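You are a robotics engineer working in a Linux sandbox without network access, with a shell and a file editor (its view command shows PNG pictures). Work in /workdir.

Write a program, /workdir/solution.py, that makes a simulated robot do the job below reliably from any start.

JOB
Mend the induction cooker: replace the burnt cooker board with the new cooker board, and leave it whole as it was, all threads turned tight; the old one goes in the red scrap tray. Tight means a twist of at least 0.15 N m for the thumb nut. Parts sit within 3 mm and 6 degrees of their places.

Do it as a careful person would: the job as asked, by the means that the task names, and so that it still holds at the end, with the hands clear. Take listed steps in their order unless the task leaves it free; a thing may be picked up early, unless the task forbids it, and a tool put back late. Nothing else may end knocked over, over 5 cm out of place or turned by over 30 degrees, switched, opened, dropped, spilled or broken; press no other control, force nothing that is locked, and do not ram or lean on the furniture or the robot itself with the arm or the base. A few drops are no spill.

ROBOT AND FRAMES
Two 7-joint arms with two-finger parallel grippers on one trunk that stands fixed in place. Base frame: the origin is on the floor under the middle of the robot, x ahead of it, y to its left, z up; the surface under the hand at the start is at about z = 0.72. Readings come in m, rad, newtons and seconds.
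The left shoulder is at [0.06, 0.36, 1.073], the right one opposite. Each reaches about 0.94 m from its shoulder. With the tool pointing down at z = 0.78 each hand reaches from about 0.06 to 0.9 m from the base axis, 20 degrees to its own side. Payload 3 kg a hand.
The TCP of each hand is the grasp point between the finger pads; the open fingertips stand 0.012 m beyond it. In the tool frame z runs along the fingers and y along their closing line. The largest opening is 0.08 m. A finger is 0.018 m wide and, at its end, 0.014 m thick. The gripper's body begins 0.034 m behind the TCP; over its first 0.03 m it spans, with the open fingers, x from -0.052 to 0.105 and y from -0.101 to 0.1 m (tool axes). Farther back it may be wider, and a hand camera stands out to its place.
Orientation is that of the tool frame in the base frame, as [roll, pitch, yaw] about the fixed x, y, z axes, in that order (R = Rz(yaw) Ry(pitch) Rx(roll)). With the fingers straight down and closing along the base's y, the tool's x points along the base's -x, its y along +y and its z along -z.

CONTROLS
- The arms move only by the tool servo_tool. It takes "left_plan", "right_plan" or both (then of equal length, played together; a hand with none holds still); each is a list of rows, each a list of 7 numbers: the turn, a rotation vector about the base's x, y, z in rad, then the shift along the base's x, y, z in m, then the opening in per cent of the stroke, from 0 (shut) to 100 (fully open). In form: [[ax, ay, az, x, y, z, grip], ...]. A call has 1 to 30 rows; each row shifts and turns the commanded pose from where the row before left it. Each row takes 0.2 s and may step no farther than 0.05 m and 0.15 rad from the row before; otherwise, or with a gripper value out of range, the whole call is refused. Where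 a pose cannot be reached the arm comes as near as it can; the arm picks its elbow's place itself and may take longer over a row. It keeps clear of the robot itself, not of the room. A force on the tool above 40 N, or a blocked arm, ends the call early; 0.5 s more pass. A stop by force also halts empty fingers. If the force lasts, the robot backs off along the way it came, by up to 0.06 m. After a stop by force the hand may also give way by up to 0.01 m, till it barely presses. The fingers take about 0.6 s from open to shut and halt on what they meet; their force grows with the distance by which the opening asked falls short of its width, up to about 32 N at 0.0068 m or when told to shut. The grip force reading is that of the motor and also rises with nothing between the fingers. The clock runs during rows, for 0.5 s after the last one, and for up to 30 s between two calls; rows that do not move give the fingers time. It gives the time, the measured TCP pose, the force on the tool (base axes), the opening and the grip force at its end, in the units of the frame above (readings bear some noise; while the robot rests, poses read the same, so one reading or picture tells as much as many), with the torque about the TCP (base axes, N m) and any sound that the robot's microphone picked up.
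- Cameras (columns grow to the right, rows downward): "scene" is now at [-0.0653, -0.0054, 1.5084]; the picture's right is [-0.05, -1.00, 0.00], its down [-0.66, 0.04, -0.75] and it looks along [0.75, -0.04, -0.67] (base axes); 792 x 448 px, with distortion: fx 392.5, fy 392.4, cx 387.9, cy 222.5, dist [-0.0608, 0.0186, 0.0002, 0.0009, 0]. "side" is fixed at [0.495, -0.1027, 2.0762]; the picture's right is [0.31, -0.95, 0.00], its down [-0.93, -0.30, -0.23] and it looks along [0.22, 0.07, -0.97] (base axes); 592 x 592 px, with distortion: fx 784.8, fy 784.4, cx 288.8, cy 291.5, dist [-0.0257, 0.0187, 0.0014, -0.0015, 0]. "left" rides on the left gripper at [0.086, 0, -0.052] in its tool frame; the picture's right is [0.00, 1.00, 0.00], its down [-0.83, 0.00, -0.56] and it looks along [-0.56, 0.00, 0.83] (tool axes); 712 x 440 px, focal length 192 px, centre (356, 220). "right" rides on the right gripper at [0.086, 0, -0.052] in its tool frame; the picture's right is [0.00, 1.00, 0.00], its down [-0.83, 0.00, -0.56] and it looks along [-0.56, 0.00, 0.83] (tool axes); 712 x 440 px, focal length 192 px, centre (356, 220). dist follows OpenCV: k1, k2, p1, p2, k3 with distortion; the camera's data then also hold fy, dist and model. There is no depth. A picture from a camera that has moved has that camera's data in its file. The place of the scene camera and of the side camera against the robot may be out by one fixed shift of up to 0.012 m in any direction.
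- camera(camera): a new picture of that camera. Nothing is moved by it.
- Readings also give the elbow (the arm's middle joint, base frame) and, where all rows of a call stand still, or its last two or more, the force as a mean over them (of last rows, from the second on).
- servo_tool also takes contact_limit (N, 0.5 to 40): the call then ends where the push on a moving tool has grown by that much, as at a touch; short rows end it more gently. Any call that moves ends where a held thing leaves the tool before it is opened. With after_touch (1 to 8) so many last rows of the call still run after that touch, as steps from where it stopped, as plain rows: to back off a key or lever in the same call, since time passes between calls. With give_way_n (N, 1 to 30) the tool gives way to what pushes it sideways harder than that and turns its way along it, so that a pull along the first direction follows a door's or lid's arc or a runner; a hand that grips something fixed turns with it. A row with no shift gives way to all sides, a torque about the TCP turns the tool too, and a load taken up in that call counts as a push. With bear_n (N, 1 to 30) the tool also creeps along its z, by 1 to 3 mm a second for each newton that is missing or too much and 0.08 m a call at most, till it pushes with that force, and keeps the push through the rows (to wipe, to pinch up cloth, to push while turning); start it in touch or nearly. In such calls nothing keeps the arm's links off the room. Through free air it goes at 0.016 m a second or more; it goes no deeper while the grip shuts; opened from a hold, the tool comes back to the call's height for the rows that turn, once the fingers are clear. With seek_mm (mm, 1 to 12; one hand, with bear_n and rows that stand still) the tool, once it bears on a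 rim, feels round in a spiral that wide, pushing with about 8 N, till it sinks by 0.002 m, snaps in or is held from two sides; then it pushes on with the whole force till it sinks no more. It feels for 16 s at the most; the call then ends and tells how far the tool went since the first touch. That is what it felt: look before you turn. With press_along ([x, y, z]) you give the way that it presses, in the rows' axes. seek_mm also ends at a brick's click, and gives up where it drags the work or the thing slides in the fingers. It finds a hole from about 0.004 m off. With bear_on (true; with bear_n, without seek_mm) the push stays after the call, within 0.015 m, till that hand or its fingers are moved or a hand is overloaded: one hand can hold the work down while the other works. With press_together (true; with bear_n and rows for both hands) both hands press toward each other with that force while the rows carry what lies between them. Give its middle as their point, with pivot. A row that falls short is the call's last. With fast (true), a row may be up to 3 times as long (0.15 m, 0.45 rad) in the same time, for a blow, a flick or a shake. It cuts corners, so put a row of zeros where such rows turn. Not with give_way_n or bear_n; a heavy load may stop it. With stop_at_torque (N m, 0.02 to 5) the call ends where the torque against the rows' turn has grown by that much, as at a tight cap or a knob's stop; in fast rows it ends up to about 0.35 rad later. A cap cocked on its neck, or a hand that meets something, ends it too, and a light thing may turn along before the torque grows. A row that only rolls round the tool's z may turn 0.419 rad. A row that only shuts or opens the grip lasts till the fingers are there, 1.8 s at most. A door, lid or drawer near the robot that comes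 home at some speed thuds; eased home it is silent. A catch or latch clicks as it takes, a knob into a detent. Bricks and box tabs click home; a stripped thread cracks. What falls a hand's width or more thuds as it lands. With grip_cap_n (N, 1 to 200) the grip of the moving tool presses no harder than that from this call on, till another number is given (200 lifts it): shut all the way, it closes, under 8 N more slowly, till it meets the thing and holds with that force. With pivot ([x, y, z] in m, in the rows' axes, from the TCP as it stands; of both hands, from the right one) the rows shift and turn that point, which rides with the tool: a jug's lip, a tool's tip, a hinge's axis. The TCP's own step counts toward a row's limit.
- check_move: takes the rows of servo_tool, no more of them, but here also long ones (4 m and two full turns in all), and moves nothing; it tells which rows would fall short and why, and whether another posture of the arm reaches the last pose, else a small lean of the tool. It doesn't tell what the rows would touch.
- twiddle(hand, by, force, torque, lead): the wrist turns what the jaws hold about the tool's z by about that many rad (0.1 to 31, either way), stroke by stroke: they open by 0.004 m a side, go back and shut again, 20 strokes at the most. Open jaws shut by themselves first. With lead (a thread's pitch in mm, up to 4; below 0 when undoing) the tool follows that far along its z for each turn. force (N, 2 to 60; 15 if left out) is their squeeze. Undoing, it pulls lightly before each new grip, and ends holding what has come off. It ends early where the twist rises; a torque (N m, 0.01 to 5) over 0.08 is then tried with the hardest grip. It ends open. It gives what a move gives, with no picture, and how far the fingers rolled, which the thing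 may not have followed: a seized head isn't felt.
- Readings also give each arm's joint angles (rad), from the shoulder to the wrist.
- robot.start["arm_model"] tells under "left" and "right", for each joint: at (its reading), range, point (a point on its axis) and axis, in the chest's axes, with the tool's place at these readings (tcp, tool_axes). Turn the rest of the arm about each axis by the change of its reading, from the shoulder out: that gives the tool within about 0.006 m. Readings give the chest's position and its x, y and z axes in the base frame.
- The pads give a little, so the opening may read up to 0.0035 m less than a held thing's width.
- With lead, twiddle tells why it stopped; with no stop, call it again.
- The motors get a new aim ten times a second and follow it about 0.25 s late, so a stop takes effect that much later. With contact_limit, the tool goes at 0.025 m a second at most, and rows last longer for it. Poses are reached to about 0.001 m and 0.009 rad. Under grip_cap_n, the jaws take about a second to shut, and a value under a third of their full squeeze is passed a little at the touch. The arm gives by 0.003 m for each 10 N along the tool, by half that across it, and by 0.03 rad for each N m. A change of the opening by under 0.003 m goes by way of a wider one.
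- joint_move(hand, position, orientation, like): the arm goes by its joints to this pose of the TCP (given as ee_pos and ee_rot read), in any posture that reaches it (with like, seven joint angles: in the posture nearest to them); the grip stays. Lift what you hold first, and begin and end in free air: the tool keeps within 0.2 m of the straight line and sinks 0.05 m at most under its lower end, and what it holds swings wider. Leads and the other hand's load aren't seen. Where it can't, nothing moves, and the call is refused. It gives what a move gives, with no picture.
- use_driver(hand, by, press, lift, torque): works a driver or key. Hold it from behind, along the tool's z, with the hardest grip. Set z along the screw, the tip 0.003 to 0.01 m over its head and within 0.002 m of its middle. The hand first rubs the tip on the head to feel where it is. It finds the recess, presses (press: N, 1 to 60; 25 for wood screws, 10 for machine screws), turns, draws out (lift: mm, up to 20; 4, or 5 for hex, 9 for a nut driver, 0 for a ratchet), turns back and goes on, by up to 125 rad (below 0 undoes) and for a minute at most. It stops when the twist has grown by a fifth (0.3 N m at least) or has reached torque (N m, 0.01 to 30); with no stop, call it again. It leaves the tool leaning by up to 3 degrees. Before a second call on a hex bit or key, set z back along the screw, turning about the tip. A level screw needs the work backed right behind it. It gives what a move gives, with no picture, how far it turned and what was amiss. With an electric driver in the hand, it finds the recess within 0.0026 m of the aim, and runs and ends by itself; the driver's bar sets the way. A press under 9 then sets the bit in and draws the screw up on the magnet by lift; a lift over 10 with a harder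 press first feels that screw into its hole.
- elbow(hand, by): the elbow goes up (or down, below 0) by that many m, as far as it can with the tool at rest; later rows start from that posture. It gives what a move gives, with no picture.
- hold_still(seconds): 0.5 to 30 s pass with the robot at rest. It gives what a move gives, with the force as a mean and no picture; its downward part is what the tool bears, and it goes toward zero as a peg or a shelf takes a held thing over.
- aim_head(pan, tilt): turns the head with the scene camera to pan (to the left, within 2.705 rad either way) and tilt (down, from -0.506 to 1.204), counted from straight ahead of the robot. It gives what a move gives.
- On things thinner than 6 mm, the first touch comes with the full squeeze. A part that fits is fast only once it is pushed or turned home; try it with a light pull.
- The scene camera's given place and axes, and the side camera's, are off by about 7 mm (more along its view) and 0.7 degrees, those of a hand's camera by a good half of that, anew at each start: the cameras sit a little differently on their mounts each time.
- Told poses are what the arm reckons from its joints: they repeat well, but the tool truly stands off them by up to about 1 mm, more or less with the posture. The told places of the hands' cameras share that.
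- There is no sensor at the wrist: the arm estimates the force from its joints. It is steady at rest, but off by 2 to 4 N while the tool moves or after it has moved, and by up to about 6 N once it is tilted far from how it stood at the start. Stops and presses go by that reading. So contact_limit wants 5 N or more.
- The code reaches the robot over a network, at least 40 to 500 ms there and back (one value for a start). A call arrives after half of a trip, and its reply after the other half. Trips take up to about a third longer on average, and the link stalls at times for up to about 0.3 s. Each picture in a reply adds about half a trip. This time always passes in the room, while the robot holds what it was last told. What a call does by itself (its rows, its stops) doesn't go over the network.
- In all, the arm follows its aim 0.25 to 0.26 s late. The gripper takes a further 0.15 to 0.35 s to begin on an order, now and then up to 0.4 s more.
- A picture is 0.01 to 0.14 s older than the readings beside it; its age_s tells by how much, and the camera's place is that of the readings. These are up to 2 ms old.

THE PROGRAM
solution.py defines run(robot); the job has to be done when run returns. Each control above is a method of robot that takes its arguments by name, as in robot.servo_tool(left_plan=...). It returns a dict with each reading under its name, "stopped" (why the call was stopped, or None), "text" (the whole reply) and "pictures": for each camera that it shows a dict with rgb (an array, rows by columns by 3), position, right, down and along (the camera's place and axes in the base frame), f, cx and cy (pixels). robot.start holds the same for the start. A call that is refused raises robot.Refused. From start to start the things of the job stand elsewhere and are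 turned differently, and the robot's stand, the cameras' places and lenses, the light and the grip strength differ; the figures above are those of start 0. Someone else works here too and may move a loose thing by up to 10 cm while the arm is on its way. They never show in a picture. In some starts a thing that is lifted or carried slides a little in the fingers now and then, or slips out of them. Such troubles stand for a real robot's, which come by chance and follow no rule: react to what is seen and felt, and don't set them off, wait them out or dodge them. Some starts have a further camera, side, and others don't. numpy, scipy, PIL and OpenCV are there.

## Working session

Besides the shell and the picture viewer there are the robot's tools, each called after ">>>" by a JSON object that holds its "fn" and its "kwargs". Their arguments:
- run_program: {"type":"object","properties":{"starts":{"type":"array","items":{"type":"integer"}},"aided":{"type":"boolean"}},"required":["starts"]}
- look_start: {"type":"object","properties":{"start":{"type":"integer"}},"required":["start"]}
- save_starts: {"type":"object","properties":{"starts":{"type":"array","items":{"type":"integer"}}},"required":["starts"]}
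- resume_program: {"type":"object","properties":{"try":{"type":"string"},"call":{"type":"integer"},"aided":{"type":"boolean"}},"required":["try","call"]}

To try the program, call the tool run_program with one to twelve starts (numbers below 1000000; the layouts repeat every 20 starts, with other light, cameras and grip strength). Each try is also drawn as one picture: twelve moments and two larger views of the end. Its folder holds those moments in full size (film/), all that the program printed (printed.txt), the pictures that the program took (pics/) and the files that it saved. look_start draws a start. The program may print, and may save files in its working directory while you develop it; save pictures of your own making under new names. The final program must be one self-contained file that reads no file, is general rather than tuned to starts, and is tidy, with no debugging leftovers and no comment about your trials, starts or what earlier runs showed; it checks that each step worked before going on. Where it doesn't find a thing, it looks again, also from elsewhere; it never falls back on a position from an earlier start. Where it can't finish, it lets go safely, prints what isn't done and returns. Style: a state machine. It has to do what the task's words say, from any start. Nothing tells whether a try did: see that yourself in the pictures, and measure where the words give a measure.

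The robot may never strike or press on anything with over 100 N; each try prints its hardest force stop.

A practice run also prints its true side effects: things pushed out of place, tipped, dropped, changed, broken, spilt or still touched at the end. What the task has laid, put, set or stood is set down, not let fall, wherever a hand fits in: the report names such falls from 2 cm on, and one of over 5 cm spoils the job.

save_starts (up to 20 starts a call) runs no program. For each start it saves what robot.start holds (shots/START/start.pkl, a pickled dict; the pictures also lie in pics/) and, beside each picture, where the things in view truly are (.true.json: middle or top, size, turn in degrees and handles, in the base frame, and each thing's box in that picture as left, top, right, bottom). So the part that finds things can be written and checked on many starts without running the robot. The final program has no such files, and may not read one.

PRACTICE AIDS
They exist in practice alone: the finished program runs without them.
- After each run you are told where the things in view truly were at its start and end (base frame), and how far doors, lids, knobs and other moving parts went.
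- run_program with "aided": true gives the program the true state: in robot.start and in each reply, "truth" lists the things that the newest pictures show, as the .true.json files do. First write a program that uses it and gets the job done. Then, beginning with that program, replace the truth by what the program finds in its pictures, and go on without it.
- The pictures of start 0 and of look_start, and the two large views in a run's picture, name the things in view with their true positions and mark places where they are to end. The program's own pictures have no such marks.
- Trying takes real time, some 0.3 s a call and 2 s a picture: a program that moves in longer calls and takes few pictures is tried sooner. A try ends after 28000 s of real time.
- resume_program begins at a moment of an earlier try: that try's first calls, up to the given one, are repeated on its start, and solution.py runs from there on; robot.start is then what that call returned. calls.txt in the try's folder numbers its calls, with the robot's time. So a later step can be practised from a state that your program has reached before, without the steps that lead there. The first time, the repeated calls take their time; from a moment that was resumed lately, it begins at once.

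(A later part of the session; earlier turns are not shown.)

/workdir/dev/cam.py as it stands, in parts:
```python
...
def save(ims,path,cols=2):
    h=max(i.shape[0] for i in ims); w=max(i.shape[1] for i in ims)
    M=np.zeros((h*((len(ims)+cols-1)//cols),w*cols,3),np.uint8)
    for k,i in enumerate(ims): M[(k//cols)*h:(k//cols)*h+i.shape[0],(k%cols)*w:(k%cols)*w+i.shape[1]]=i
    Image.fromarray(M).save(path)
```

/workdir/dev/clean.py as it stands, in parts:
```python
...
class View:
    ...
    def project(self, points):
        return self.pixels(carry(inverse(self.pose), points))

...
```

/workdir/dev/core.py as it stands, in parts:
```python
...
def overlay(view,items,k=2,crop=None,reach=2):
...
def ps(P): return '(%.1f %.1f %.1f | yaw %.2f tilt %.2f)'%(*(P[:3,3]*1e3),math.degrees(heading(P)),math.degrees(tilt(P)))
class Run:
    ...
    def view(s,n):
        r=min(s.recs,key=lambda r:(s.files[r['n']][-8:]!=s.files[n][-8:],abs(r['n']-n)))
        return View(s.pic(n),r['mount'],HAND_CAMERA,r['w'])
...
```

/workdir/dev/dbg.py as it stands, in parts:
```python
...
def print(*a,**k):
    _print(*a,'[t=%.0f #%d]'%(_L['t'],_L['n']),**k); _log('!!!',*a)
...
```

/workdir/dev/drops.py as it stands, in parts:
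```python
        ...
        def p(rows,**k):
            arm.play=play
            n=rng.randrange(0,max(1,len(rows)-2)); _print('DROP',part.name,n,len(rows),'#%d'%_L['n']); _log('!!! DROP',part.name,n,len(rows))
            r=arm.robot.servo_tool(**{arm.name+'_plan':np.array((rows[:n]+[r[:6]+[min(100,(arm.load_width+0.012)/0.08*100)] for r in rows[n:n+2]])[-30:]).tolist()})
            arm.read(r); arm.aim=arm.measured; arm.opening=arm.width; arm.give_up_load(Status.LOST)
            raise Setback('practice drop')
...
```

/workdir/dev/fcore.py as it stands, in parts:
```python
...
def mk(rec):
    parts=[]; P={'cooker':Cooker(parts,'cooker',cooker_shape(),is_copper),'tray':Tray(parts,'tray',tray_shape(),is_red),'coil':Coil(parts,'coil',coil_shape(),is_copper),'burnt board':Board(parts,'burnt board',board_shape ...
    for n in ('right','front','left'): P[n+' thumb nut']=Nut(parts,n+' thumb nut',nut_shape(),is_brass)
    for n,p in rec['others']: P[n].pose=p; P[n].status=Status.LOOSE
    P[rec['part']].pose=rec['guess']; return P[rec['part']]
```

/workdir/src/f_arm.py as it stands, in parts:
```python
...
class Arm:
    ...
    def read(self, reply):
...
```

```bash
cd /workdir && cat src/f_arm.py src/a_geometry.py
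```

```text
# -------------------------------------------------------------------- arms

HAND_CAMERA = frame(np.column_stack([(0, 1, 0), (-0.8269, 0, -0.5624), (-0.5624, 0, 0.8269)]), (0.0865, 0, -0.0517))
REACH = 0.785  # from above the shoulder, with the fingers straight down
WRIST_LENGTH = 0.207
FULL_OPENING = 0.08
EASY_TWIST = 2.1  # to either side of the wrist's easiest yaw
STROKE = 4.0
TRAVEL_Z = TABLE + 0.12


class Setback(Exception):
    """A step did not work as it should."""


class Arm:
    def __init__(self, robot, name):
        self.robot, self.name = robot, name
        self.side = 1 if name == "left" else -1
        self.shoulder = np.array([0.06, 0.36 * self.side])
        self.mount = np.eye(4)  # of the hand camera, against its told pose
        self.bare = None  # the points of GRID where it last saw nothing but the table's top
        self.load, self.load_width = None, 0.0
        self.read(robot.start)
        self.aim, self.opening = self.measured, FULL_OPENING

    def read(self, reply):
        def reading(name):
            return np.array(reply[f"{self.name}_{name}"], float)

        self.pose = frame(Rotation.from_euler("xyz", reading("ee_rot")).as_matrix(), reading("ee_pos"))
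        self.measured = aim_of(self.pose, self.bearing(self.pose[:3, 3]) + self.side * reading("joint angles")[6])
        self.width = float(reading("gripper_width"))
        self.twist = reading("ft_torque")[2]
        self.elbow_out = self.side * carry(inverse(level(*self.shoulder, 0, self.bearing(self.measured))), reading("elbow"))[1]
        if self.load:
            self.load.pose = self.pose @ self.load.in_hand

    def take(self, part):
        part.status, part.in_hand = Status.HELD, inverse(self.pose) @ part.pose
        self.load, self.load_width = part, self.width

    def give_up_load(self, status):
        self.load.status, self.load = status, None

    @property
    def is_holding(self):
        return self.load is not None and self.width > 0.6 * self.load_width

    def look(self):
        picture = self.robot.camera(camera=self.name)["pictures"][self.name]
        return View(picture, self.mount, HAND_CAMERA, self.width)

    def bearing(self, point):
        return math.atan2(point[1] - self.shoulder[1], point[0] - self.shoulder[0])

    def reaches(self, point, beyond=0.0):
        return gap(point, self.shoulder) < REACH + beyond

    def within_reach(self, point):
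        """The nearest place, seen from above, that the fingers reach straight down."""
        return self.shoulder + (point[:2] - self.shoulder) * min(1.0, REACH / gap(point, self.shoulder))

    def easy_yaw(self, point):
        return self.bearing(point) - 0.25 * self.side

    def stroke_yaws(self, point):
        """The clockwise and the anticlockwise end of a stroke of the wrist."""
        return self.bearing(point) - 0.6 * self.side + np.array([-0.5, 0.5]) * STROKE

    def aim_for(self, pose):
        """The aim for a tool pose, leaning outward as far as the reach demands."""
        aim = aim_of(pose, self.easy_yaw(pose[:3, 3]))
        bearing = self.bearing(aim)
        outward = np.array([math.sin(bearing), -math.cos(bearing)])
        needed = math.asin(np.clip((gap(aim, self.shoulder) - REACH - 5 * MM) / WRIST_LENGTH, -1, 0.6))
        aim[4:] += outward * max(0.0, needed - aim[4:] @ outward)
        return aim

    def strain(self, pose):
        return abs(self.aim_for(pose)[3] - self.easy_yaw(pose[:3, 3]))

    def rows(self, aim=None, opening=None, pace=0.04, turn=0.14):
        """The rows that lead in a straight line from the last aim to this one."""
        start = self.aim
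        self.aim = start if aim is None else np.array(aim, float)
        self.opening = self.opening if opening is None else min(opening, FULL_OPENING)
        change = self.aim - start
        count = math.ceil(max(np.linalg.norm(change[:3]) / pace,
                              (abs(change[3]) + np.linalg.norm(change[4:])) / turn, 0.5) - 1e-6)
        poses = [pose_of(start + change * k / count) for k in range(count + 1)]
        return [[*rotation_vector(b[:3, :3] @ a[:3, :3].T), *(change[:3] / count), 100 * self.opening / FULL_OPENING]
                for a, b in zip(poses, poses[1:])]

    def play(self, rows, **limits):
        """Tells whether one of the limits ended the move. Any other stop is a setback."""
        for first in range(0, len(rows), 30):
            plan = {f"{self.name}_plan": np.array(rows[first:first + 30]).tolist()}
            try:
                reply = self.robot.servo_tool(**plan, **limits)
            except self.robot.Refused:
                self.aim = self.measured
                raise
            self.read(reply)
            if reply["stopped"]:
                self.aim = self.measured
                if "asked" not in reply["stopped"]:
                    raise Setback(reply["stopped"].split(";")[0])
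                return True
        if np.linalg.norm(self.aim[:3] - self.measured[:3]) > 10 * MM:
            self.aim = self.measured
            raise Setback(f"the {self.name} arm fell short of its aim")
        return False

    def changed(self, dz=0.0, yaw=None):
        """The present aim, higher by dz and, if given, with another yaw."""
        return np.r_[self.aim[:2], self.aim[2] + dz, self.aim[3] if yaw is None else yaw, self.aim[4:]]

    def rise(self, dz, pace=0.02, **limits):
        return self.play(self.rows(self.changed(dz), pace=pace), **limits)

    def set_jaws(self, opening):
        self.play(self.rows(opening=opening))

    def tuck_elbow(self):
        """Turns of the wrist swing the elbow outward, where a wall may be."""
        for _ in range(3):
            if self.elbow_out > 0.04:
                self.read(self.robot.elbow(hand=self.name, by=0.2))
                self.aim = self.measured

    def travel(self, aim, height=TRAVEL_Z, opening=None, pace=0.04):
        """Goes up to the height, over to the place and, if the aim is lower, down to it."""
        above = np.r_[aim[:2], max(aim[2], height), aim[3:]]
        while aim[1] * self.side > 0.39 and (self.aim[3] - aim[3]) * self.side > 1.2:  # far out, turn in stages
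            self.travel(np.r_[above[:3], self.aim[3] - self.side, above[4:]], height, opening, pace)
        rows = self.rows(self.changed(height - self.aim[2]), pace=pace / 2) if self.aim[2] < height - MM else []
        rows += self.rows(above, opening, pace)
        self.play(rows + (self.rows(aim, pace=pace / 2) if aim[2] < height else []))
        self.tuck_elbow()

    def look_from(self, point, z, twist=0.0):
        """A picture from above a point, with the wrist twisted so much toward the other arm."""
        place = self.within_reach(point)
        self.travel(np.r_[place, z, self.bearing(place) - twist * self.side, 0, 0], opening=None if self.load else FULL_OPENING)
        return self.look()

    def park(self):
        aim = np.array([0.52, 0.38 * self.side, TABLE + 0.24, 0, 0, 0])
        if not np.allclose(aim, self.aim):
            self.travel(aim)

    def look_over_table(self):
        self.park()
        colours, shown = self.look().from_above(TABLE)
        colours = cv2.GaussianBlur(colours, (0, 0), 1.0) + 4.0
        own_side = np.linalg.norm(GRID - (0.7, 0.35 * self.side), axis=2) < 0.25
        ratios = np.log(colours / np.median(colours[shown & own_side], axis=0))
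        self.bare = shown & (np.ptp(ratios, axis=2) < 0.3) & (ratios.mean(2) > -0.75)

    def steered(self, view, pose):
        """The aim that takes the tool from where it was in the view to the pose."""
        return self.aim + aim_of(pose, self.aim[3]) - aim_of(view.tool, self.aim[3])

    def descend(self, aim):
        """A short move near things, which must not touch any before its very end."""
        touched = self.play(self.rows(aim, pace=3 * MM, turn=0.05), contact_limit=9)
        if touched and np.linalg.norm(self.measured[:3] - aim[:3]) > 1.5 * MM:
            raise Setback("the hand met something on its way down")

    def touch_down(self, depth):
        return self.rise(-depth, pace=0.7 * MM, contact_limit=6)

    def regrip(self, yaw, dz=0.0):
        """Opens the jaws a little and turns them back round a nut."""
        self.play(self.rows(opening=Nut.width + 8 * MM) + self.rows(self.changed(dz, yaw), turn=0.41))

    def comes_free(self):
        """Pulls lightly at the gripped nut. A nut on its thread holds the hand back."""
        z = self.measured[2]
        self.rise(2.6 * MM, pace=1.3 * MM)
        free = self.measured[2] - z > 1.7 * MM
        if not free:
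            self.rise(-2.6 * MM)
        return free

    def felt_twist(self):
        """Shuts the jaws on a nut and turns on in small steps; tells the twist that the nut stood against."""
        def creep():
            self.play(self.rows(self.changed(0.0, self.aim[3] - 0.04), turn=0.02))
            return self.twist

        idle = np.mean([creep() for _ in range(7)])
        self.set_jaws(0)
        return np.convolve([creep() - idle for _ in range(16)], np.ones(3) / 3, "valid").max()

"""Mends the induction cooker: swaps its burnt board for the new one.

The parts are found by fitting models of their edges to the pictures of the hand cameras.
The state machine, Job, keeps a status for each part and always takes the first step that
is still open, so a part that slips or is moved is simply looked for and fetched again.
Lengths are in metres and angles in radians; a pose is a 4 x 4 matrix in the base frame.
"""
import math
from collections import Counter
from contextlib import suppress
from enum import Enum
from functools import cached_property

import cv2
import numpy as np
from scipy import ndimage
from scipy.spatial.transform import Rotation

MM = 0.001
UP = np.array([0.0, 0.0, 1.0])
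FINGERS_DOWN = np.diag([-1.0, 1.0, -1.0])


# ---------------------------------------------------------------- geometry

def rotation(vector):
    return cv2.Rodrigues(np.asarray(vector, float))[0]


def rotation_vector(matrix):
    return Rotation.from_matrix(matrix).as_rotvec()


def wrap(angle):
    return (angle + math.pi) % math.tau - math.pi


def frame(axes, origin):
    pose = np.eye(4)
    pose[:3, :3], pose[:3, 3] = axes, origin
    return pose


def level(x, y, z, yaw=0.0):
    return frame(rotation(UP * yaw), (x, y, z))


def nudged(pose, step):
    """The pose after a shift (first three numbers) and a turn about its own origin (last three)."""
    return frame(rotation(step[3:6]) @ pose[:3, :3], pose[:3, 3] + step[:3])


def turned(vector):
    return frame(rotation(vector), (0, 0, 0))


def inverse(pose):
    return frame(pose[:3, :3].T, -pose[:3, :3].T @ pose[:3, 3])


def carry(pose, points):
    return np.asarray(points, float) @ pose[:3, :3].T + pose[:3, 3]


def heading(pose):
    return math.atan2(pose[1, 0] - pose[0, 1], pose[0, 0] + pose[1, 1])


def tilt(pose):
    return math.acos(np.clip(pose[2, 2], -1, 1))


def raised(pose, height):
    return level(0, 0, height) @ pose


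def pose_of(aim):
    """The tool pose of an aim: x, y, z, a yaw that is not wrapped, and a lean about x and y."""
    return frame(rotation((aim[4], aim[5], 0)) @ rotation(UP * aim[3]) @ FINGERS_DOWN, aim[:3])


def aim_of(pose, near_yaw):
    axis = np.cross(-UP, pose[:3, 2])
    lean = axis / np.sinc(math.asin(min(1.0, np.linalg.norm(axis))) / math.pi)
    yaw = heading(rotation(-lean) @ pose[:3, :3] @ FINGERS_DOWN)
    return np.r_[pose[:3, 3], near_yaw + wrap(yaw - near_yaw), lean[:2]]


def gap(a, b):
    """Distance between two points, seen from above."""
    return math.hypot(a[0] - b[0], a[1] - b[1])
```

```bash
cd /workdir && cat src/b_shape.py src/c_parts.py src/d_vision.py
```

```text
# ------------------------------------------------------------- part shapes

BRASS = np.zeros(3)  # brass on the inner side, and any other shade on the outer
BRIGHT = np.array([0.33, 0.34, 0.33])
DARK = -BRIGHT
YELLOW = np.array([0.5, 0.5, -1.0])
GREEN = np.array([-0.6, 1.0, -0.4])
RED = np.array([1.0, -0.6, -0.4])
COPPER = np.array([1.0, 0.0, -1.0])
BROWN = np.array([-0.5, 0.9, -1.0])


def excess(inner, outer, colour):
    """How much more of each edge's colour there is on its inner side than on its outer."""
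    step = inner - outer
    amount = np.einsum("...i,...i", step, np.float32(colour))
    if colour.any(-1).all():
        return amount
    brass = np.clip(((inner[..., 1] + 4.0) / (inner[..., 2] + 4.0) - 1.15) / 0.15, 0, 1)
    return np.where(colour.any(-1), amount, 0.6 * brass * np.sqrt(np.einsum("...i,...i", step, step)))


class Shape:
    """The edges by which a part is recognised and the blocks that it is made of.

    Sizes are given in mm. An edge's colour is what its inner side has more of.
    """

    def __init__(self):
        self.edges = np.zeros((0, 15))
        self.boxes, self.cylinders = [], []
        self.yellow = None  # a shape of those blocks that look like brass

    def add(self, points, along, outward, colour, drop=0.0):
        """Edge points; where the face below them is in view, the edge lies `drop` lower."""
        points = np.asarray(points, float) * MM
        columns = (points, points - UP * drop * MM, along, outward, colour)
        self.edges = np.vstack([self.edges, np.hstack([np.broadcast_to(c, points.shape) for c in columns])])

    def line(self, start, end, outward, colour, drop=0.0, step=4.0):
        start, span = np.array(start, float), np.subtract(end, start)
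        length = np.linalg.norm(span)
        count = max(1, round(length / step))
        self.add(start + np.outer(np.arange(count) + 0.5, span / count), span / length, outward, colour, drop)

    def circle(self, x, y, z, radius, colour, drop=0.0, step=4.0, arc=(0, 360), hole=False):
        count = max(2, round(radius * math.radians(arc[1] - arc[0]) / step))
        angles = np.radians(arc[0] + (np.arange(count) + 0.5) * (arc[1] - arc[0]) / count)
        radial = np.column_stack([np.cos(angles), np.sin(angles), np.zeros(count)])
        self.add((x, y, z) + radius * radial, np.cross(UP, radial), -radial if hole else radial, colour, drop)

    def rectangle(self, xs, ys, z, colour, drop=0.0, step=4.0, corner=1.0):
        for x, y, sign in zip(xs, ys, (-1, 1)):
            self.line((x, ys[0] + corner, z), (x, ys[1] - corner, z), (sign, 0, 0), colour, drop, step)
            self.line((xs[0] + corner, y, z), (xs[1] - corner, y, z), (0, sign, 0), colour, drop, step)

    def box(self, xs, ys, zs):
        self.boxes.append(np.array([xs, ys, zs], float).T * MM)

    def yellow_box(self, xs, ys, zs):
        self.box(xs, ys, zs)
        self.yellow = Shape()
        self.yellow.box(*(np.add(span, (-2, 2)) for span in (xs, ys, zs)))

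    def cylinder(self, x, y, radius, zs):
        self.cylinders.append(np.array([x, y, radius, *zs], float) * MM)

    def include(self, other, offset):
        """Takes in another shape that stands `offset` metres from this one's origin."""
        self.edges = np.vstack([self.edges, other.edges + np.r_[offset, offset, np.zeros(9)]])
        self.boxes += [box + offset for box in other.boxes]
        self.cylinders += [cylinder + np.r_[offset[:2], 0, offset[2], offset[2]] for cylinder in other.cylinders]

    @cached_property
    def tops(self):
        """Points all over the tops of the blocks."""
        def spaced(low, high):
            return np.linspace(low, high, 2 + int((high - low) / (3 * MM)))

        points = [(x, y, high[2]) for low, high in self.boxes
                  for x in spaced(low[0], high[0]) for y in spaced(low[1], high[1])]
        points += [(x + ring * math.cos(angle), y + ring * math.sin(angle), top)
                   for x, y, radius, _, top in self.cylinders
                   for ring in spaced(MM, radius) for angle in spaced(0, math.tau * ring) / ring]
        return np.array(points)

    def hides(self, points, eye):
        """Which of the points, in the part's frame, are behind one of its blocks."""
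        start = np.ascontiguousarray(points.T)
        ray = eye[:, None] - start
        ray = np.where(np.abs(ray) < 1e-9, 1e-9, ray)
        nearest = 1.5 * MM / np.linalg.norm(ray, axis=0)
        spans = (np.reshape(self.boxes, (-1, 2, 3, 1)) - start) / ray
        by_box = np.maximum(spans.min(1).max(1), nearest) < np.minimum(spans.max(1).min(1), 1.0)
        x, y, radius, *zs = np.reshape(self.cylinders, (-1, 5)).T[..., None]
        spans = (np.array(zs) - start[2]) / ray[2]
        enter, leave = np.maximum(spans.min(0), nearest), np.minimum(spans.max(0), 1.0)
        x, y = x - start[0], y - start[1]
        closest = np.clip((x * ray[0] + y * ray[1]) / (ray[0] ** 2 + ray[1] ** 2), enter, leave)
        by_cylinder = (enter < leave) & (np.hypot(x - closest * ray[0], y - closest * ray[1]) < radius)
        return by_box.any(0) | by_cylinder.any(0)


# All parts have x away from the robot and z up when they are in their places.
STUDS = np.array([(63.2, -79, 0), (-82.1, 0, 0), (63.2, 79, 0)]) * MM
NUT_SEATS = STUDS + UP * 44 * MM
COIL_SEAT = np.array([12, 0, 38]) * MM
BOARD_SEAT = np.array([70, 0, 10]) * MM
COOKER_HALF = np.array([135, 120]) * MM
FRONT_WALL = np.array([-133.5, 0, 0]) * MM
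TRAY_ROOM = np.array([68, 82]) * MM  # to either side of its middle, for the board


def cooker_shape():
    shape = Shape()
    shape.rectangle((-135.3, 135.3), (-120.3, 120.3), 30, BRIGHT, step=8, corner=20)
    shape.rectangle((-132.2, 132.2), (-117.1, 117.1), 30, DARK, step=8, corner=17)
    for sign in (-1, 1):
        shape.box(sorted((sign * 132.6, sign * 134.6)), (-110, 110), (0, 29.5))
        shape.box((-125, 125), sorted((sign * 117.6, sign * 119.6)), (0, 29.5))
    for x, y in ((132, 107), (128, 113), (122, 117)):  # rounded corners
        for signs in ((1, 1), (1, -1), (-1, 1), (-1, -1)):
            shape.cylinder(x * signs[0], y * signs[1], 1, (0, 29.5))
    shape.box((-128, 128), (-113, 113), (0, 6))
    shape.circle(-45.1, 60.1, 25.6, 40, DARK, drop=18.6, step=5)  # fan
    shape.circle(-45.1, 60.1, 25.1, 11.1, BRIGHT)
    shape.cylinder(-45.1, 60.1, 39, (7, 24.5))
    for y in -36.1 - 7.01 * np.arange(10):  # vent slots
        for sign in (-1, 1):
            shape.line((-45.1 + 25 * sign, y - 1, 7.1), (-45.1 + 25 * sign, y + 1, 7.1), (sign, 0, 0), DARK)
            shape.line((-66, y + 1.45 * sign, 7.1), (-24, y + 1.45 * sign, 7.1), (0, sign, 0), DARK, step=20)
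    shape.rectangle((-126, -104.4), (-94.9, 94.9), 15.5, YELLOW, step=7)  # control strip
    shape.rectangle((-122.9, -109.5), (-18, 18), 21.3, DARK, drop=5.8)
    shape.box((-122.4, -110), (-17.5, 17.5), (15, 20.8))
    shape.yellow_box((-125.5, -105), (-94.5, 94.5), (7, 15))
    for x, y, _ in STUDS / MM:
        shape.cylinder(x, y, 7, (0, 38))
        shape.cylinder(x, y, 2.5, (38, 51))
    return shape


def coil_shape():
    shape = Shape()
    shape.circle(0, 0, 7.2, 72.8, COPPER, step=8)
    shape.circle(0, 0, 4, 76.9, DARK, drop=2.7, step=8)
    for angle in np.radians(range(30, 360, 60)):  # spokes
        along, across = rotation(UP * angle).T[:2]
        for sign in (-1, 1):
            start = sign * 1.7 * across + 8.7 * UP
            shape.line(start + 24 * along, start + 68 * along, sign * across, -COPPER, drop=1.5, step=6)
    for x, y, _ in (STUDS - COIL_SEAT) / MM:  # lugs
        angle = math.atan2(y, x)
        along, across = rotation(UP * angle).T[:2]
        shape.circle(x, y, 6.2, 11, DARK, drop=5.3, step=2, arc=math.degrees(angle) + np.array([-120, 120]))
        shape.cylinder(x, y, 10.4, (1.5, 5.7))
        for sign in (-1, 1):
            start = sign * 8.6 * across + 6.2 * UP
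            shape.line(start + 78 * along, start + 86 * along, sign * across, DARK, drop=5.3, step=3)
    for y in (-35, 35):  # ends of the leads
        shape.cylinder(99, y, 4, (1, 4))
    for radius, top in ((76, 3.5), (72, 6.7), (13, 21)):
        shape.cylinder(0, 0, radius, (1.8, top))
    return shape


def nut_shape():
    shape = Shape()
    for z, radius in ((14.9, 11.3), (5.6, 11.3), (0.2, 7.3)):
        shape.circle(0, 0, z, radius, BRASS, step=2.5)
    for z in (15, 0):
        shape.circle(0, 0, z, 3.0, DARK, step=1)
    shape.cylinder(0, 0, 10.8, (6, 14.6))
    shape.cylinder(0, 0, 6.8, (0.4, 6))
    return shape


def board_shape(colour):
    shape = Shape()
    shape.rectangle((-50.3, 50.3), (-65.4, 65.4), 1.7, colour, corner=2)
    shape.rectangle((10.6, 38.7), (43.1, 56.9), 22.5, DARK, drop=20.8, step=3)  # black capacitor
    if colour is GREEN:  # the holes and the yellow capacitor do not stand out on brown
        shape.rectangle((-31.2, -5.3), (-58.6, -45.9), 17.7, COPPER, drop=16, step=3)
        for x, y in ((22, -56.2), (-41.1, 56.2)):
            shape.circle(x, y, 1.7, 2.7, colour, step=2, hole=True)
    for x in 4.78 * np.arange(-4, 5):  # fins of the heat sink
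        for sign in (-1, 1):
            shape.line((x + 1.1 * sign, -24, 24.2), (x + 1.1 * sign, 24, 24.2), (sign, 0, 0), BRIGHT, step=24)
            shape.line((x - 0.5, 25.4 * sign, 24.2), (x + 0.5, 25.4 * sign, 24.2), (0, sign, 0), BRIGHT)
    shape.box((-49.5, 49.5), (-64.5, 64.5), (0, 1.2))
    shape.box((-20, 20), (-26, 26), (0, 23.7))
    shape.yellow_box((-30.7, -5.8), (-58.1, -46.4), (0, 17.2))
    shape.box((11.1, 38.2), (43.6, 56.4), (0, 22))
    for x, y, radius, top in ((41, -35, 3, 28), (41, 35, 3, 28), (-12, 51, 11, 9), (-40, -37, 4, 12), (-40, -48, 4, 12)):
        shape.cylinder(x, y, radius, (0, top))
    return shape


def tray_shape():
    shape = Shape()
    shape.rectangle((-80, 80), (-100, 100), 22, RED, corner=15)
    for sign in (-1, 1):
        shape.box(sorted((sign * 77, sign * 79)), (-90, 90), (0, 21))
        shape.box((-70, 70), sorted((sign * 97, sign * 99)), (0, 21))
    return shape


def whole_shape():
    """The cooker with its coil and nuts in place."""
    shape = cooker_shape()
    shape.include(coil_shape(), COIL_SEAT)
    for seat in NUT_SEATS:
        shape.include(nut_shape(), seat)
    return shape


def hand_blocks(opening):
    """Corners of the convex blocks that cover the gripper, in the tool frame."""
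    blocks = [[(x, y, z) for x in (-50, 25) for y in (-100, 100) for z in (-60, -37)]]
    for sign in (-1, 1):
        inner = opening / 2 / MM
        blocks.append([(x, sign * (inner + y), z) for x in (-8.5, 8.5) for y in (0.5, 14) for z in (-6, 10)])
        blocks.append([(x, sign * (inner + y), z) for x in (-9, 10)
                       for y, z in ((9, -5), (14, -5), (16, -38), (31, -38), (31, -27))])
    return [np.array(block) * MM for block in blocks]


def hand_meets(points, tool, width, opening):
    """Whether the hand, coming along its z to the tool pose and closing to the width, runs into one of the points."""
    x, y, z = carry(inverse(tool), points).T / MM
    fingers = (np.abs(x) < 10.5) & (np.abs(y) > width / 2 / MM)
    fingers &= z < np.interp(np.abs(y) - opening / 2 / MM, (15.5, 16, 32, 33), (13, -4, -26, -1000))
    return np.any(fingers | (x > -53) & (x < 106) & (np.abs(y) < 102) & (z < -33))


# ------------------------------------------------------------------ vision

CELL = 2 * MM
GRID = np.dstack(np.meshgrid(np.arange(0.4, 1.06, CELL), np.arange(-0.75, 0.75, CELL), indexing="ij"))


class View:
    """A picture with the pose of its camera and, for a hand camera, of the tool."""

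    def __init__(self, picture, mount=np.eye(4), camera_in_tool=None, opening=0.0):
        axes = np.column_stack([picture[name] for name in ("right", "down", "along")])
        self.told = frame(Rotation.from_matrix(axes).as_matrix(), picture["position"])
        self.pose = self.told @ mount
        self.focal = np.array([picture["f"], picture.get("fy", picture["f"])], float)
        self.centre = np.array([picture["cx"], picture["cy"]], float)
        rgb = np.asarray(picture["rgb"], np.float32)
        if any(picture.get("dist", ())):
            lens = np.column_stack([np.diag([*self.focal, 0])[:, :2], [*self.centre, 1]])
            rgb = cv2.undistort(rgb, lens, np.array(picture["dist"], float))
        self.rgb = cv2.GaussianBlur(rgb, (0, 0), 0.6)
        self.clear = np.zeros(rgb.shape[:2], np.uint8)
        self.clear[4:-4, 4:-4] = 1
        self.opening = opening
        self.tool = None if camera_in_tool is None else self.told @ inverse(camera_in_tool)
        if self.tool is not None:
            for corners in hand_blocks(opening):
                outline = cv2.convexHull(np.int32(self.project(carry(self.tool, corners))))
                cv2.fillConvexPoly(self.clear, outline, 0)
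                cv2.polylines(self.clear, [outline], True, 0, 5)

    def pixels(self, local):
        depth = np.maximum(local[..., 2], 0.005)
        return np.stack([self.centre[i] + self.focal[i] * local[..., i] / depth for i in (0, 1)], axis=-1)

    def project(self, points):
        return self.pixels(carry(inverse(self.pose), points))

    def colours(self, pixels, image=None):
        """Interpolated values at a two-dimensional array of pixel places."""
        image = self.rgb if image is None else image
        return cv2.remap(image, np.float32(pixels), None, cv2.INTER_LINEAR)

    def shows(self, pixels):
        return cv2.remap(self.clear, np.float32(pixels), None, cv2.INTER_NEAREST) > 0

    def from_above(self, z):
        """The colours at the points of GRID on a level plane, and which of them are in view."""
        points = np.dstack([GRID, np.full(GRID.shape[:2], z)])
        pixels = self.project(points)
        return self.colours(pixels), self.shows(pixels) & ((points - self.pose[:3, 3]) @ self.pose[:3, 2] > 0.02)

    def cells(self, has_colour, z):
        """Which points of GRID, on a level plane, are seen in a colour."""
        colours, shown = self.from_above(z)
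        mask = np.uint8(has_colour(*np.moveaxis(colours + 4.0, 2, 0)) & shown)
        return cv2.morphologyEx(mask, cv2.MORPH_CLOSE, np.ones((3, 3), np.uint8))

    def patches(self, has_colour, z):
        """The middles of the patches of a colour on a level plane, the largest first."""
        mask = cv2.morphologyEx(self.cells(has_colour, z), cv2.MORPH_CLOSE, np.ones((9, 9), np.uint8))
        _, _, sizes, middles = cv2.connectedComponentsWithStats(mask)
        areas = sizes[:, cv2.CC_STAT_AREA] * CELL ** 2
        return [GRID[0, 0] + CELL * middles[i, ::-1] for i in np.argsort(-areas) if i and areas[i] > 0.001]

    def share_of(self, has_colour, points):
        return has_colour(*(self.colours(self.project(points)[None])[0] + 4.0).T).mean()

    def edges(self, shape, pose, others=()):
        """The visible edge points of a part, with their pixels, outward normals and colours."""
        eye = carry(inverse(pose), self.pose[:3, 3])
        top, foot, along, outward, colour = np.split(shape.edges, 5, axis=1)
        points = np.where(((eye - top) * outward).sum(1, keepdims=True) > 0, foot, top)
        world = carry(pose, points)
        pixels = self.project(world)
        tangent = self.project(carry(pose, points + 0.2 * MM * along)) - pixels
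        normal = tangent[:, ::-1] * (1, -1) / (np.linalg.norm(tangent, axis=1, keepdims=True) + 1e-9)
        aside = self.project(carry(pose, points + 0.2 * MM * outward)) - pixels
        normal *= np.sign((normal * aside).sum(1, keepdims=True))
        seen = ~shape.hides(points, eye) & ((world - self.pose[:3, 3]) @ self.pose[:3, 2] > 0.015)
        seen &= self.shows(pixels[None])[0]
        for other, other_pose in others:
            back = inverse(other_pose)
            seen &= ~other.hides(carry(back, world), carry(back, self.pose[:3, 3]))
        return points[seen], pixels[seen], normal[seen], colour[seen]

    def match(self, shape, pose, reach, others=()):
        """Where each visible edge point is found along its normal, within `reach` pixels."""
        points, pixels, normal, colour = self.edges(shape, pose, others)
        if not len(points):
            return points, pixels, normal, np.zeros(0)
        steps = np.arange(-reach - 1.5, reach + 1.6, 0.5)
        profile = self.colours(pixels[:, None] + steps[:, None] * normal[:, None])
        slope = excess(profile[:, :-4], profile[:, 4:], colour[:, None])
        contrast = (slope / (profile[:, 2:-2] @ BRIGHT + 25.0))[:, 1:-1]
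        before, middle, after = slope[:, :-2], slope[:, 1:-1], slope[:, 2:]
        offsets = steps[3:-3]
        merit = np.sqrt(np.clip(contrast, 0, 0.6)) * np.exp(-0.5 * (offsets / reach) ** 2)
        best = np.argmax(merit * (middle >= before) * (middle > after), axis=1)
        pick = np.arange(len(best)), best
        bend = np.minimum(before[pick] - 2 * middle[pick] + after[pick], -1e-6)
        offset = offsets[best] + 0.25 * np.clip((before[pick] - after[pick]) / bend, -1, 1)
        is_peak = (middle[pick] >= before[pick]) & (middle[pick] > after[pick])
        weight = is_peak * np.clip((contrast[pick] - 0.03) / 0.12, 0, 1)
        return points, pixels + offset[:, None] * normal, normal, weight


def adjust(place, spread, reaches):
    """Finds the parameters for which shapes agree best with the edges in their views.

    place(parameters) lists (view, camera pose, shape, part pose, other parts);
    spread is how far each parameter may be from zero. Returns the parameters and, for
    each entry, how many edge points were in view and how many of them agree.
    """
    spread = np.asarray(spread, float)
    free = np.flatnonzero(spread)
    values = np.zeros(len(spread))

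    def misses(trial):
        return np.concatenate([((view.pixels(carry(inverse(camera) @ pose, points)) - found) * normal).sum(1)
                               for (view, camera, _, pose, _), (points, found, normal, _)
                               in zip(place(trial), matches)])

    for reach in reaches:
        matches = []
        for view, camera, shape, pose, others in place(values):
            view.pose = camera
            matches.append(view.match(shape, pose, reach, others))
        strength = np.concatenate([match[3] for match in matches])
        miss = misses(values)
        slopes = np.column_stack([(misses(values + 1e-5 * row) - miss) / 1e-5 for row in np.eye(len(values))[free]])
        step = np.zeros(len(free))
        for _ in range(6):
            weight = strength / (1 + ((miss + slopes @ step) / (0.3 * reach)) ** 2) ** 1.5
            system = slopes.T @ (slopes * weight[:, None]) + np.diag(spread[free] ** -2)
            step = -np.linalg.solve(system, slopes.T @ (weight * miss) + values[free] / spread[free] ** 2)
        values[free] += step
    agree = strength * (np.abs(misses(values)) < 0.9)
    ends = np.cumsum([len(match[3]) for match in matches])[:-1]
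    return values, np.array([(len(part), part.sum()) for part in np.split(agree, ends)])


def refine(views, shape, pose, spread, others=(), reaches=(5, 4, 3, 2, 2, 1.5)):
    """The pose of a part near the given one, and the share of its edges that bear it out."""
    def place(step):
        return [(view, view.pose, shape, nudged(pose, step), others) for view in views]

    step, counts = adjust(place, spread, reaches)
    seen, agree = counts.sum(0)
    return nudged(pose, step), agree / max(seen, 0.15 * len(shape.edges) * len(views))


def square(radius, step):
    """Level shifts that fill a square."""
    line = np.arange(-round(radius / step), round(radius / step) + 1) * step
    return np.array([(x, y, 0.0) for x in line for y in line])


def search(views, shape, poses, shifts, step, others=()):
    """Each pose with the shift that puts most contrast on its edges, the best poses first.

    `step` is how far the best of these may still be from the truth.
    """
    scores = np.zeros((len(poses), len(shifts)))
    for view in views:
        scale = view.focal[0] * step / np.linalg.norm(poses[0][:3, 3] + shifts.mean(0) - view.pose[:3, 3])
        soft = cv2.GaussianBlur(view.rgb, (0, 0), max(0.5, 0.5 * scale))
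        for score, pose in zip(scores, poses):
            points, _, normal, colour = view.edges(shape, pose, others)
            if len(points) > 0.1 * len(shape.edges):
                pixels = view.project(carry(pose, points) + shifts[:, None])
                inner, outer = (view.colours(pixels + side * max(1.0, scale) * normal, soft) for side in (-1, 1))
                contrast = excess(inner, outer, colour) / ((inner + outer) @ np.float32(BRIGHT / 2) + 25.0)
                score += (np.clip(contrast, -0.1, 0.3) * view.shows(pixels)).mean(1)
    return [level(*shifts[scores[i].argmax()]) @ poses[i] for i in np.argsort(-scores.max(1))]
```

```bash
cd /workdir && cat dev/nutfind.py dev/core.py dev/fcore.py; ls runs | tail -15; cat runs/026_start87/printed.txt | tail -40
```

```text
"""replays all nut searches (2+ views) of the runs; k of 2"""
exec(open('/workdir/dev/fcore.py').read())
k=int(sys.argv[1]); i=0
for name in sorted(os.path.basename(d) for pat in sys.argv[2:] for d in glob.glob('/workdir/runs/'+pat)):
    R=Run(name); log=open(R.d+'/dbg.txt').read()
    for r in R.recs:
        if 'nut' in r['part'] and len(r['ns'])>1 and r['ok']:
            i+=1
            if i%2!=k: continue
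            p=mk(r); vs=[R.view(n) for n in r['ns']]
            for v in vs: v.pose=v.told@r['mount']
            m=re.search(r'#%d +see %s True.*true\((\S+) (\S+) '%(r['n'],r['part']),log)
            err=gap(carry(r['pose'],p.middle),(float(m[1])/1e3,float(m[2])/1e3))*1e3 if m else -1
            d=p.is_doubtful(r['pose'],vs)
            if d or err>8: print(name,r['n'],r['part'][:5],'share %.2f err %.0f'%(r['share'],err),'doubtful' if d else '-',ps(r['pose']))
print(i)
import pickle, json, sys, glob, os
sys.path.insert(0,'/workdir/dev')
for f in sorted(glob.glob('/workdir/src/*.py')): exec(open(f).read())
from PIL import Image
import cam as C
np.set_printoptions(linewidth=200,suppress=True)
K=frame(Rotation.from_matrix(np.array([[0,1,0],[-0.8269,0,-0.5624],[-0.5624,0,0.8269]]).T).as_matrix(),(0.0865,0,-0.0517))
def overlay(view,items,k=2,crop=None,reach=2):
    im=cv2.resize(np.uint8(np.clip(view.rgb*1.2,0,255)),None,fx=k,fy=k,interpolation=cv2.INTER_CUBIC)
    cs,_=cv2.findContours(cv2.resize(view.clear,None,fx=k,fy=k,interpolation=cv2.INTER_NEAREST),cv2.RETR_LIST,cv2.CHAIN_APPROX_NONE); cv2.drawContours(im,cs,-1,(255,255,0),1)
    for i,(shape,pose) in enumerate(items):
        pts,found,normal,w=view.match(shape,pose,reach,items[:i]+items[i+1:])
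        px=view.project(carry(pose,pts)); e=((px-found)*normal).sum(1)
        for p,ee,ww in zip(px,e,w):
            col=(0,255,0) if abs(ee)<0.7 and ww>.3 else (255,0,255) if ww>.3 else (255,0,0)
            cv2.circle(im,tuple(np.int32(((p+.5)*k-.5)*16)),16,col,-1,cv2.LINE_AA,4)
    if crop: im=im[int(crop[1]*k):int(crop[3]*k),int(crop[0]*k):int(crop[2]*k)]
    return im
def logs(s,run='011'): return pickle.load(open(f'/workdir/runs/{run}_start{s}/log.pkl','rb'))
def tr(L,name):
    for e in L[::-1]:
        for t in e['truth']:
            if t['name']==name: return t
def ps(P): return '(%.1f %.1f %.1f | yaw %.2f tilt %.2f)'%(*(P[:3,3]*1e3),math.degrees(heading(P)),math.degrees(tilt(P)))
class Run:
    def __init__(s,name):
        s.d='/workdir/runs/'+name; s.recs=pickle.load(open(s.d+'/views.pkl','rb'))
        calls=[int(l.split()[0]) for l in open(s.d+'/calls.txt') if l[0].isdigit() and 'camera' in l]
        files=[f for f in sorted(glob.glob(s.d+'/pics/*.png'),key=lambda f:int(os.path.basename(f).split('_')[0])) if not os.path.basename(f).startswith('000')]
        s.files=dict(zip(calls,files))
    def pic(s,n):
        f=s.files[n]; p=json.load(open(f[:-4]+'.json')); p['rgb']=np.array(Image.open(f).convert('RGB')); return p
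    def view(s,n):
        r=min(s.recs,key=lambda r:(s.files[r['n']][-8:]!=s.files[n][-8:],abs(r['n']-n)))
        return View(s.pic(n),r['mount'],HAND_CAMERA,r['w'])
    def rec(s,n,part): return [r for r in s.recs if r['n']==n and r['part']==part][-1]
"""findtest.py k n RUN... : replays the searches for big parts whose true place was near the hand."""
exec(open('/workdir/dev/core.py').read())
import re,time
def mk(rec):
    parts=[]; P={'cooker':Cooker(parts,'cooker',cooker_shape(),is_copper),'tray':Tray(parts,'tray',tray_shape(),is_red),'coil':Coil(parts,'coil',coil_shape(),is_copper),'burnt board':Board(parts,'burnt board',board_shape(BROWN),is_brown),'new board':Board(parts,'new board',board_shape(GREEN),is_green)}
    for n in ('right','front','left'): P[n+' thumb nut']=Nut(parts,n+' thumb nut',nut_shape(),is_brass)
    for n,p in rec['others']: P[n].pose=p; P[n].status=Status.LOOSE
    P[rec['part']].pose=rec['guess']; return P[rec['part']]
024_start110
024_start111
025_start103
026_start70
026_start74
026_start80
026_start81
026_start82
026_start83
026_start85
026_start87
026_start88
026_start91
026_start92
026_start93
DROP right thumb nut 5 21 #102
While trying to unscrew the right thumb nut: practice drop [t=228 #103]
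DROP coil 16 21 #241
While trying to lift out the coil: practice drop [t=556 #242]
DROP burnt board 14 17 #277
While trying to put the burnt board in the tray: practice drop [t=631 #278]
DROP new board 17 20 #351
While trying to put the new board in its seat: practice drop [t=795 #352]
While trying to set the left thumb nut on its thread: the left thumb nut is not where it was [t=936 #421]
While trying to set the right thumb nut on its thread: the right thumb nut lies where the fingers cannot get at it [t=1592 #723]
While trying to lay the fallen right thumb nut aside: the right thumb nut lies where the fingers cannot get at it [t=1890 #869]
While trying to lay the fallen right thumb nut aside: the right thumb nut is not where it was [t=2156 #1005]
While trying to lay the fallen right thumb nut aside: the right thumb nut lies where the fingers cannot get at it [t=2402 #1114]
While trying to lay the fallen right thumb nut aside: the hand met something on its way down [t=2566 #1198]
While trying to lay the fallen right thumb nut aside: the hand met something on its way down [t=2660 #1247]
While trying to lay the fallen right thumb nut aside: the fingers missed the right thumb nut [t=2750 #1295]
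While trying to find the right thumb nut: the right thumb nut is not to be seen [t=2986 #1412]
While trying to find the right thumb nut: the right thumb nut is not to be seen [t=3221 #1527]
While trying to find the right thumb nut: the right thumb nut is not to be seen [t=3437 #1625]
Not done: lay the fallen right thumb nut aside; set the right thumb nut on its thread; turn the right thumb nut tight [t=3511 #1649]
```

```bash
cd /workdir && grep -n "right thumb" runs/026_start87/dbg.txt | cut -c1-190 | head -70; ls runs/026_start87 runs/026_start87/film | head -40
```

```text
72: 121.0 #58 ===== UNSCREW right thumb nut | LOO LOO LOO MOU MOU MOU MOU MOU drawn 119
74: 124.6 #60 > free_spot right right thumb nut
80: 132.8 #63 > centre_on right right thumb nut
82: 132.8 #64   see right thumb nut True (688.5 -167.9 763.8 y-0.0 t0.0) 0.77/0.50 [64] true(689 -169 764 y0 t0)
86: 137.0 #66 > centre_on right right thumb nut
88: 137.0 #67   see right thumb nut True (688.4 -167.8 764.0 y-0.1 t0.0) 0.80/0.50 [67] true(689 -169 764 y0 t0)
97: 160.2 #74 > centre_on right right thumb nut
99: 160.2 #75   see right thumb nut True (688.6 -168.1 766.2 y-0.1 t0.0) 0.81/0.50 [75] true(689 -169 766 y-35 t0)
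108: 183.8 #82 > centre_on right right thumb nut
110: 183.8 #83   see right thumb nut True (688.2 -167.9 767.8 y-0.1 t0.0) 0.84/0.50 [83] true(688 -169 768 y-71 t0)
114: 189.5 #85 > lifts_off right right thumb nut
122: 199.7 #89 > lifts_off right right thumb nut
130: 209.6 #93 > lifts_off right right thumb nut
137: 215.9 #96 > centre_on right right thumb nut
139: 215.9 #97   see right thumb nut True (688.6 -168.3 770.0 y-0.1 t0.0) 0.85/0.50 [97] true(688 -169 770 y-104 t0)
143: 221.3 #99 > lifts_off right right thumb nut
148: 225.3 #102   see right thumb nut True (688.8 -168.7 788.7 y166.0 t0.0) 0.87/0.42 [102] true(689 -170 789 y125 t0)
151: 225.3 #102 > free_spot right right thumb nut
154: 225.3 #102 !!! DROP right thumb nut 5 21
156: 228.5 #103 !!! While trying to unscrew the right thumb nut: practice drop
165: 231.8 #105 ===== FIND right thumb nut | LOO LOO LOO MOU MOU LOS MOU MOU drawn 119
166: 231.8 #105 > locate right right thumb nut
168: 235.4 #107   see right thumb nut False None 0.00/0.77 [102] true(656 -168 724 y160 t90)
173: 243.8 #112   see right thumb nut False (525.1 -58.5 748.7 y119.3 t53.1) 0.50/0.55 [107, 112] true(656 -168 724 y160 t90)
175: 252.2 #114   see right thumb nut False (525.1 -58.5 748.7 y119.3 t53.1) 0.50/0.55 [107, 112, 114] true(656 -168 724 y160 t90)
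177: 259.2 #116   see right thumb nut False None 0.00/0.77 [] true(656 -168 724 y160 t90)
179: 263.4 #118   see right thumb nut True (741.3 -423.1 750.5 y67.8 t86.2) 0.64/0.55 [116, 118] true(656 -168 724 y160 t90)
963:1323.5 #598 ===== SCREW_ON right thumb nut | LOO LOO MOU SCR MOU LOO TIG TIG drawn 119
967:1327.6 #600 > locate right right thumb nut
969:1331.2 #602   see right thumb nut False None 0.00/0.40 [602] true(654 -165 724 y161 t90)
970:1331.2 #602   see right thumb nut False None 0.00/0.77 [] true(654 -165 724 y161 t90)
973:1336.7 #605   see right thumb nut False None 0.00/0.55 [] true(654 -165 724 y161 t90)
975:1342.8 #607   see right thumb nut False None 0.00/0.55 [] true(654 -165 724 y161 t90)
978:1347.9 #610   see right thumb nut False None 0.00/0.77 [] true(654 -165 724 y161 t90)
981:1353.4 #613   see right thumb nut False None 0.00/0.55 [] true(654 -165 724 y161 t90)
983:1359.4 #615   see right thumb nut False None 0.00/0.55 [] true(654 -165 724 y161 t90)
985:1363.6 #617   see right thumb nut False None 0.00/0.77 [] true(654 -165 724 y161 t90)
987:1368.0 #619   see right thumb nut False None 0.00/0.55 [617, 619] true(654 -165 724 y161 t90)
989:1374.7 #621   see right thumb nut False None 0.00/0.55 [617, 619, 621] true(654 -165 724 y161 t90)
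991:1379.4 #623   see right thumb nut False None 0.00/0.77 [] true(654 -165 724 y161 t90)
993:1383.7 #625   see right thumb nut False None 0.00/0.55 [623, 625] true(654 -165 724 y161 t90)
995:1391.0 #627   see right thumb nut False None 0.00/0.55 [623, 625, 627] true(654 -165 724 y161 t90)
997:1397.3 #629   see right thumb nut False None 0.00/0.77 [] true(654 -165 724 y161 t90)
999:1401.7 #631   see right thumb nut False (769.4 152.5 752.6 y-52.6 t124.6) 0.45/0.55 [629, 631] true(654 -165 724 y161 t90)
1001:1409.9 #633   see right thumb nut False (770.2 157.2 748.5 y-56.5 t123.2) 0.37/0.55 [629, 631, 633] true(654 -165 724 y161 t90)
1011:1431.5 #643   see right thumb nut False None 0.00/0.77 [] true(654 -165 724 y161 t90)
1017:1441.6 #649   see right thumb nut False (785.0 164.0 738.7 y120.0 t50.1) 0.45/0.55 [643, 649] true(654 -165 724 y161 t90)
1023:1456.2 #655   see right thumb nut False (767.8 174.8 738.4 y-57.7 t50.4) 0.52/0.55 [643, 649, 655] true(654 -165 724 y161 t90)
1033:1475.0 #665   see right thumb nut False None 0.00/0.77 [] true(654 -165 724 y161 t90)
1039:1484.2 #671   see right thumb nut True (771.4 168.2 729.5 y-52.2 t29.0) 0.61/0.55 [665, 671] true(685 -8 764 y87 t0)
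1041:1491.3 #672 > grip_for right right thumb nut
1046:1496.4 #677 > free_spot right right thumb nut
1048:1496.4 #677 > locate right right thumb nut
1058:1510.6 #687   see right thumb nut False (767.9 165.5 729.5 y-52.2 t29.9) 0.33/0.40 [687] true(685 -8 764 y87 t0)
1059:1510.6 #687   see right thumb nut False None 0.00/0.77 [] true(685 -8 764 y87 t0)
1066:1522.2 #694   see right thumb nut False (771.9 259.7 739.7 y-53.5 t125.1) 0.36/0.55 [687, 694] true(685 -8 764 y87 t0)
1072:1537.5 #700   see right thumb nut False (774.4 160.4 743.8 y128.4 t117.1) 0.47/0.55 [687, 694, 700] true(685 -8 764 y87 t0)
1082:1558.3 #710   see right thumb nut False None 0.00/0.77 [] true(685 -8 764 y87 t0)
1088:1568.0 #716   see right thumb nut False (789.3 162.4 742.6 y132.0 t92.2) 0.43/0.55 [710, 716] true(685 -8 764 y87 t0)
1094:1582.2 #722   see right thumb nut True (767.0 175.0 738.9 y-57.7 t50.4) 0.55/0.55 [710, 716, 722] true(685 -8 764 y87 t0)
1096:1592.4 #723 > grip_for right right thumb nut
1097:1592.4 #723 > pick right right thumb nut
1098:1592.4 #723 !!! While trying to set the right thumb nut on its thread: the right thumb nut lies where the fingers cannot get at it
1105:1592.4 #723 ===== FIND right thumb nut | LOO LOO MOU SCR MOU LOS TIG TIG drawn 119
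1110:1597.7 #727 > locate left right thumb nut
1116:1605.5 #733   see right thumb nut False None 0.00/0.77 [] true(685 -8 764 y87 t0)
1122:1614.8 #739   see right thumb nut False (769.3 180.1 747.7 y-58.3 t60.8) 0.47/0.55 [733, 739] true(685 -8 764 y87 t0)
1128:1630.0 #745   see right thumb nut False (774.1 160.2 743.6 y123.6 t120.9) 0.43/0.55 [733, 739, 745] true(685 -8 764 y87 t0)
1134:1646.8 #751   see right thumb nut False None 0.00/0.77 [] true(685 -8 764 y87 t0)
1140:1656.2 #757   see right thumb nut False (770.4 167.6 748.5 y-29.4 t127.7) 0.41/0.55 [751, 757] true(685 -8 764 y87 t0)
runs/026_start87:
calls.txt
dbg.txt
film
film.png
pics
printed.txt
solution.py
views.pkl

runs/026_start87/film:
00_0s.png
01_85s.png
02_153s.png
03_323s.png
04_625s.png
05_867s.png
06_1194s.png
07_1472s.png
08_2022s.png
09_2764s.png
10_3065s.png
11_3512s.png
```

```bash
cd /workdir && cat > dev/tmp.py <<'E'
exec(open('/workdir/dev/fcore.py').read())
R=Run('026_start87'); ims=[]
for n in (118,671,849,940,1041,1080):
    r=[r for r in R.recs if r['n']==n and 'nut' in r['part'] and r['ok']]
    if not r: print('none',n); continue
    r=r[-1]; p=mk(r); row=[]
    print(n,ps(r['pose']),r['share'],[(k,ps(v)) for k,v in r['others'] if 'board' in k])
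    for m in r['ns'][:3]:
        v=R.view(m); v.pose=v.told@r['mount']; c=v.project(r['pose'][:3,3][None])[0]
        im=overlay(v,[(p.shape,r['pose'])],k=3)
        im=cv2.copyMakeBorder(im,300,300,300,300,0); c=np.int32(c*3)+300
        row.append(im[c[1]-130:c[1]+130,c[0]-130:c[0]+130])
    while len(row)<3: row.append(np.zeros((260,260,3),np.uint8))
    ims.append(np.vstack(row))
Image.fromarray(np.hstack(ims)).save('/workdir/pics/fp.png')
E
OMP_NUM_THREADS=1 python dev/tmp.py
```

```text
118 (741.3 -423.1 750.5 | yaw 67.78 tilt 86.20) 0.6392718340327939 [('new board', '(799.2 -405.8 729.3 | yaw 142.37 tilt 7.25)'), ('burnt board', '(695.4 -89.3 730.2 | yaw -0.11 tilt 0.00)')]
671 (771.4 168.2 729.5 | yaw -52.22 tilt 28.96) 0.6125176472004517 [('new board', '(694.8 -85.6 730.0 | yaw 0.81 tilt 0.00)'), ('burnt board', '(765.6 209.4 725.0 | yaw 35.57 tilt 0.22)')]
849 (799.4 181.6 728.3 | yaw -57.93 tilt 49.62) 0.6511010780376615 [('new board', '(694.8 -85.6 730.0 | yaw 0.81 tilt 0.00)'), ('burnt board', '(765.6 209.4 725.0 | yaw 35.57 tilt 0.22)')]
940 (837.4 228.7 739.5 | yaw 151.08 tilt 49.88) 0.6016864457469167 [('new board', '(694.8 -85.6 730.0 | yaw 0.81 tilt 0.00)'), ('burnt board', '(765.6 209.4 725.0 | yaw 35.57 tilt 0.22)')]
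1041 (799.9 180.3 726.7 | yaw -57.98 tilt 49.64) 0.6956413214077144 [('new board', '(694.8 -85.6 730.0 | yaw 0.81 tilt 0.00)'), ('burnt board', '(765.6 209.4 725.0 | yaw 35.57 tilt 0.22)')]
1080 (691.0 2.7 777.2 | yaw 59.84 tilt 53.98) 0.6183647605401548 [('new board', '(694.8 -85.6 730.0 | yaw 0.81 tilt 0.00)'), ('burnt board', '(765.6 209.4 725.0 | yaw 35.57 tilt 0.22)')]
```

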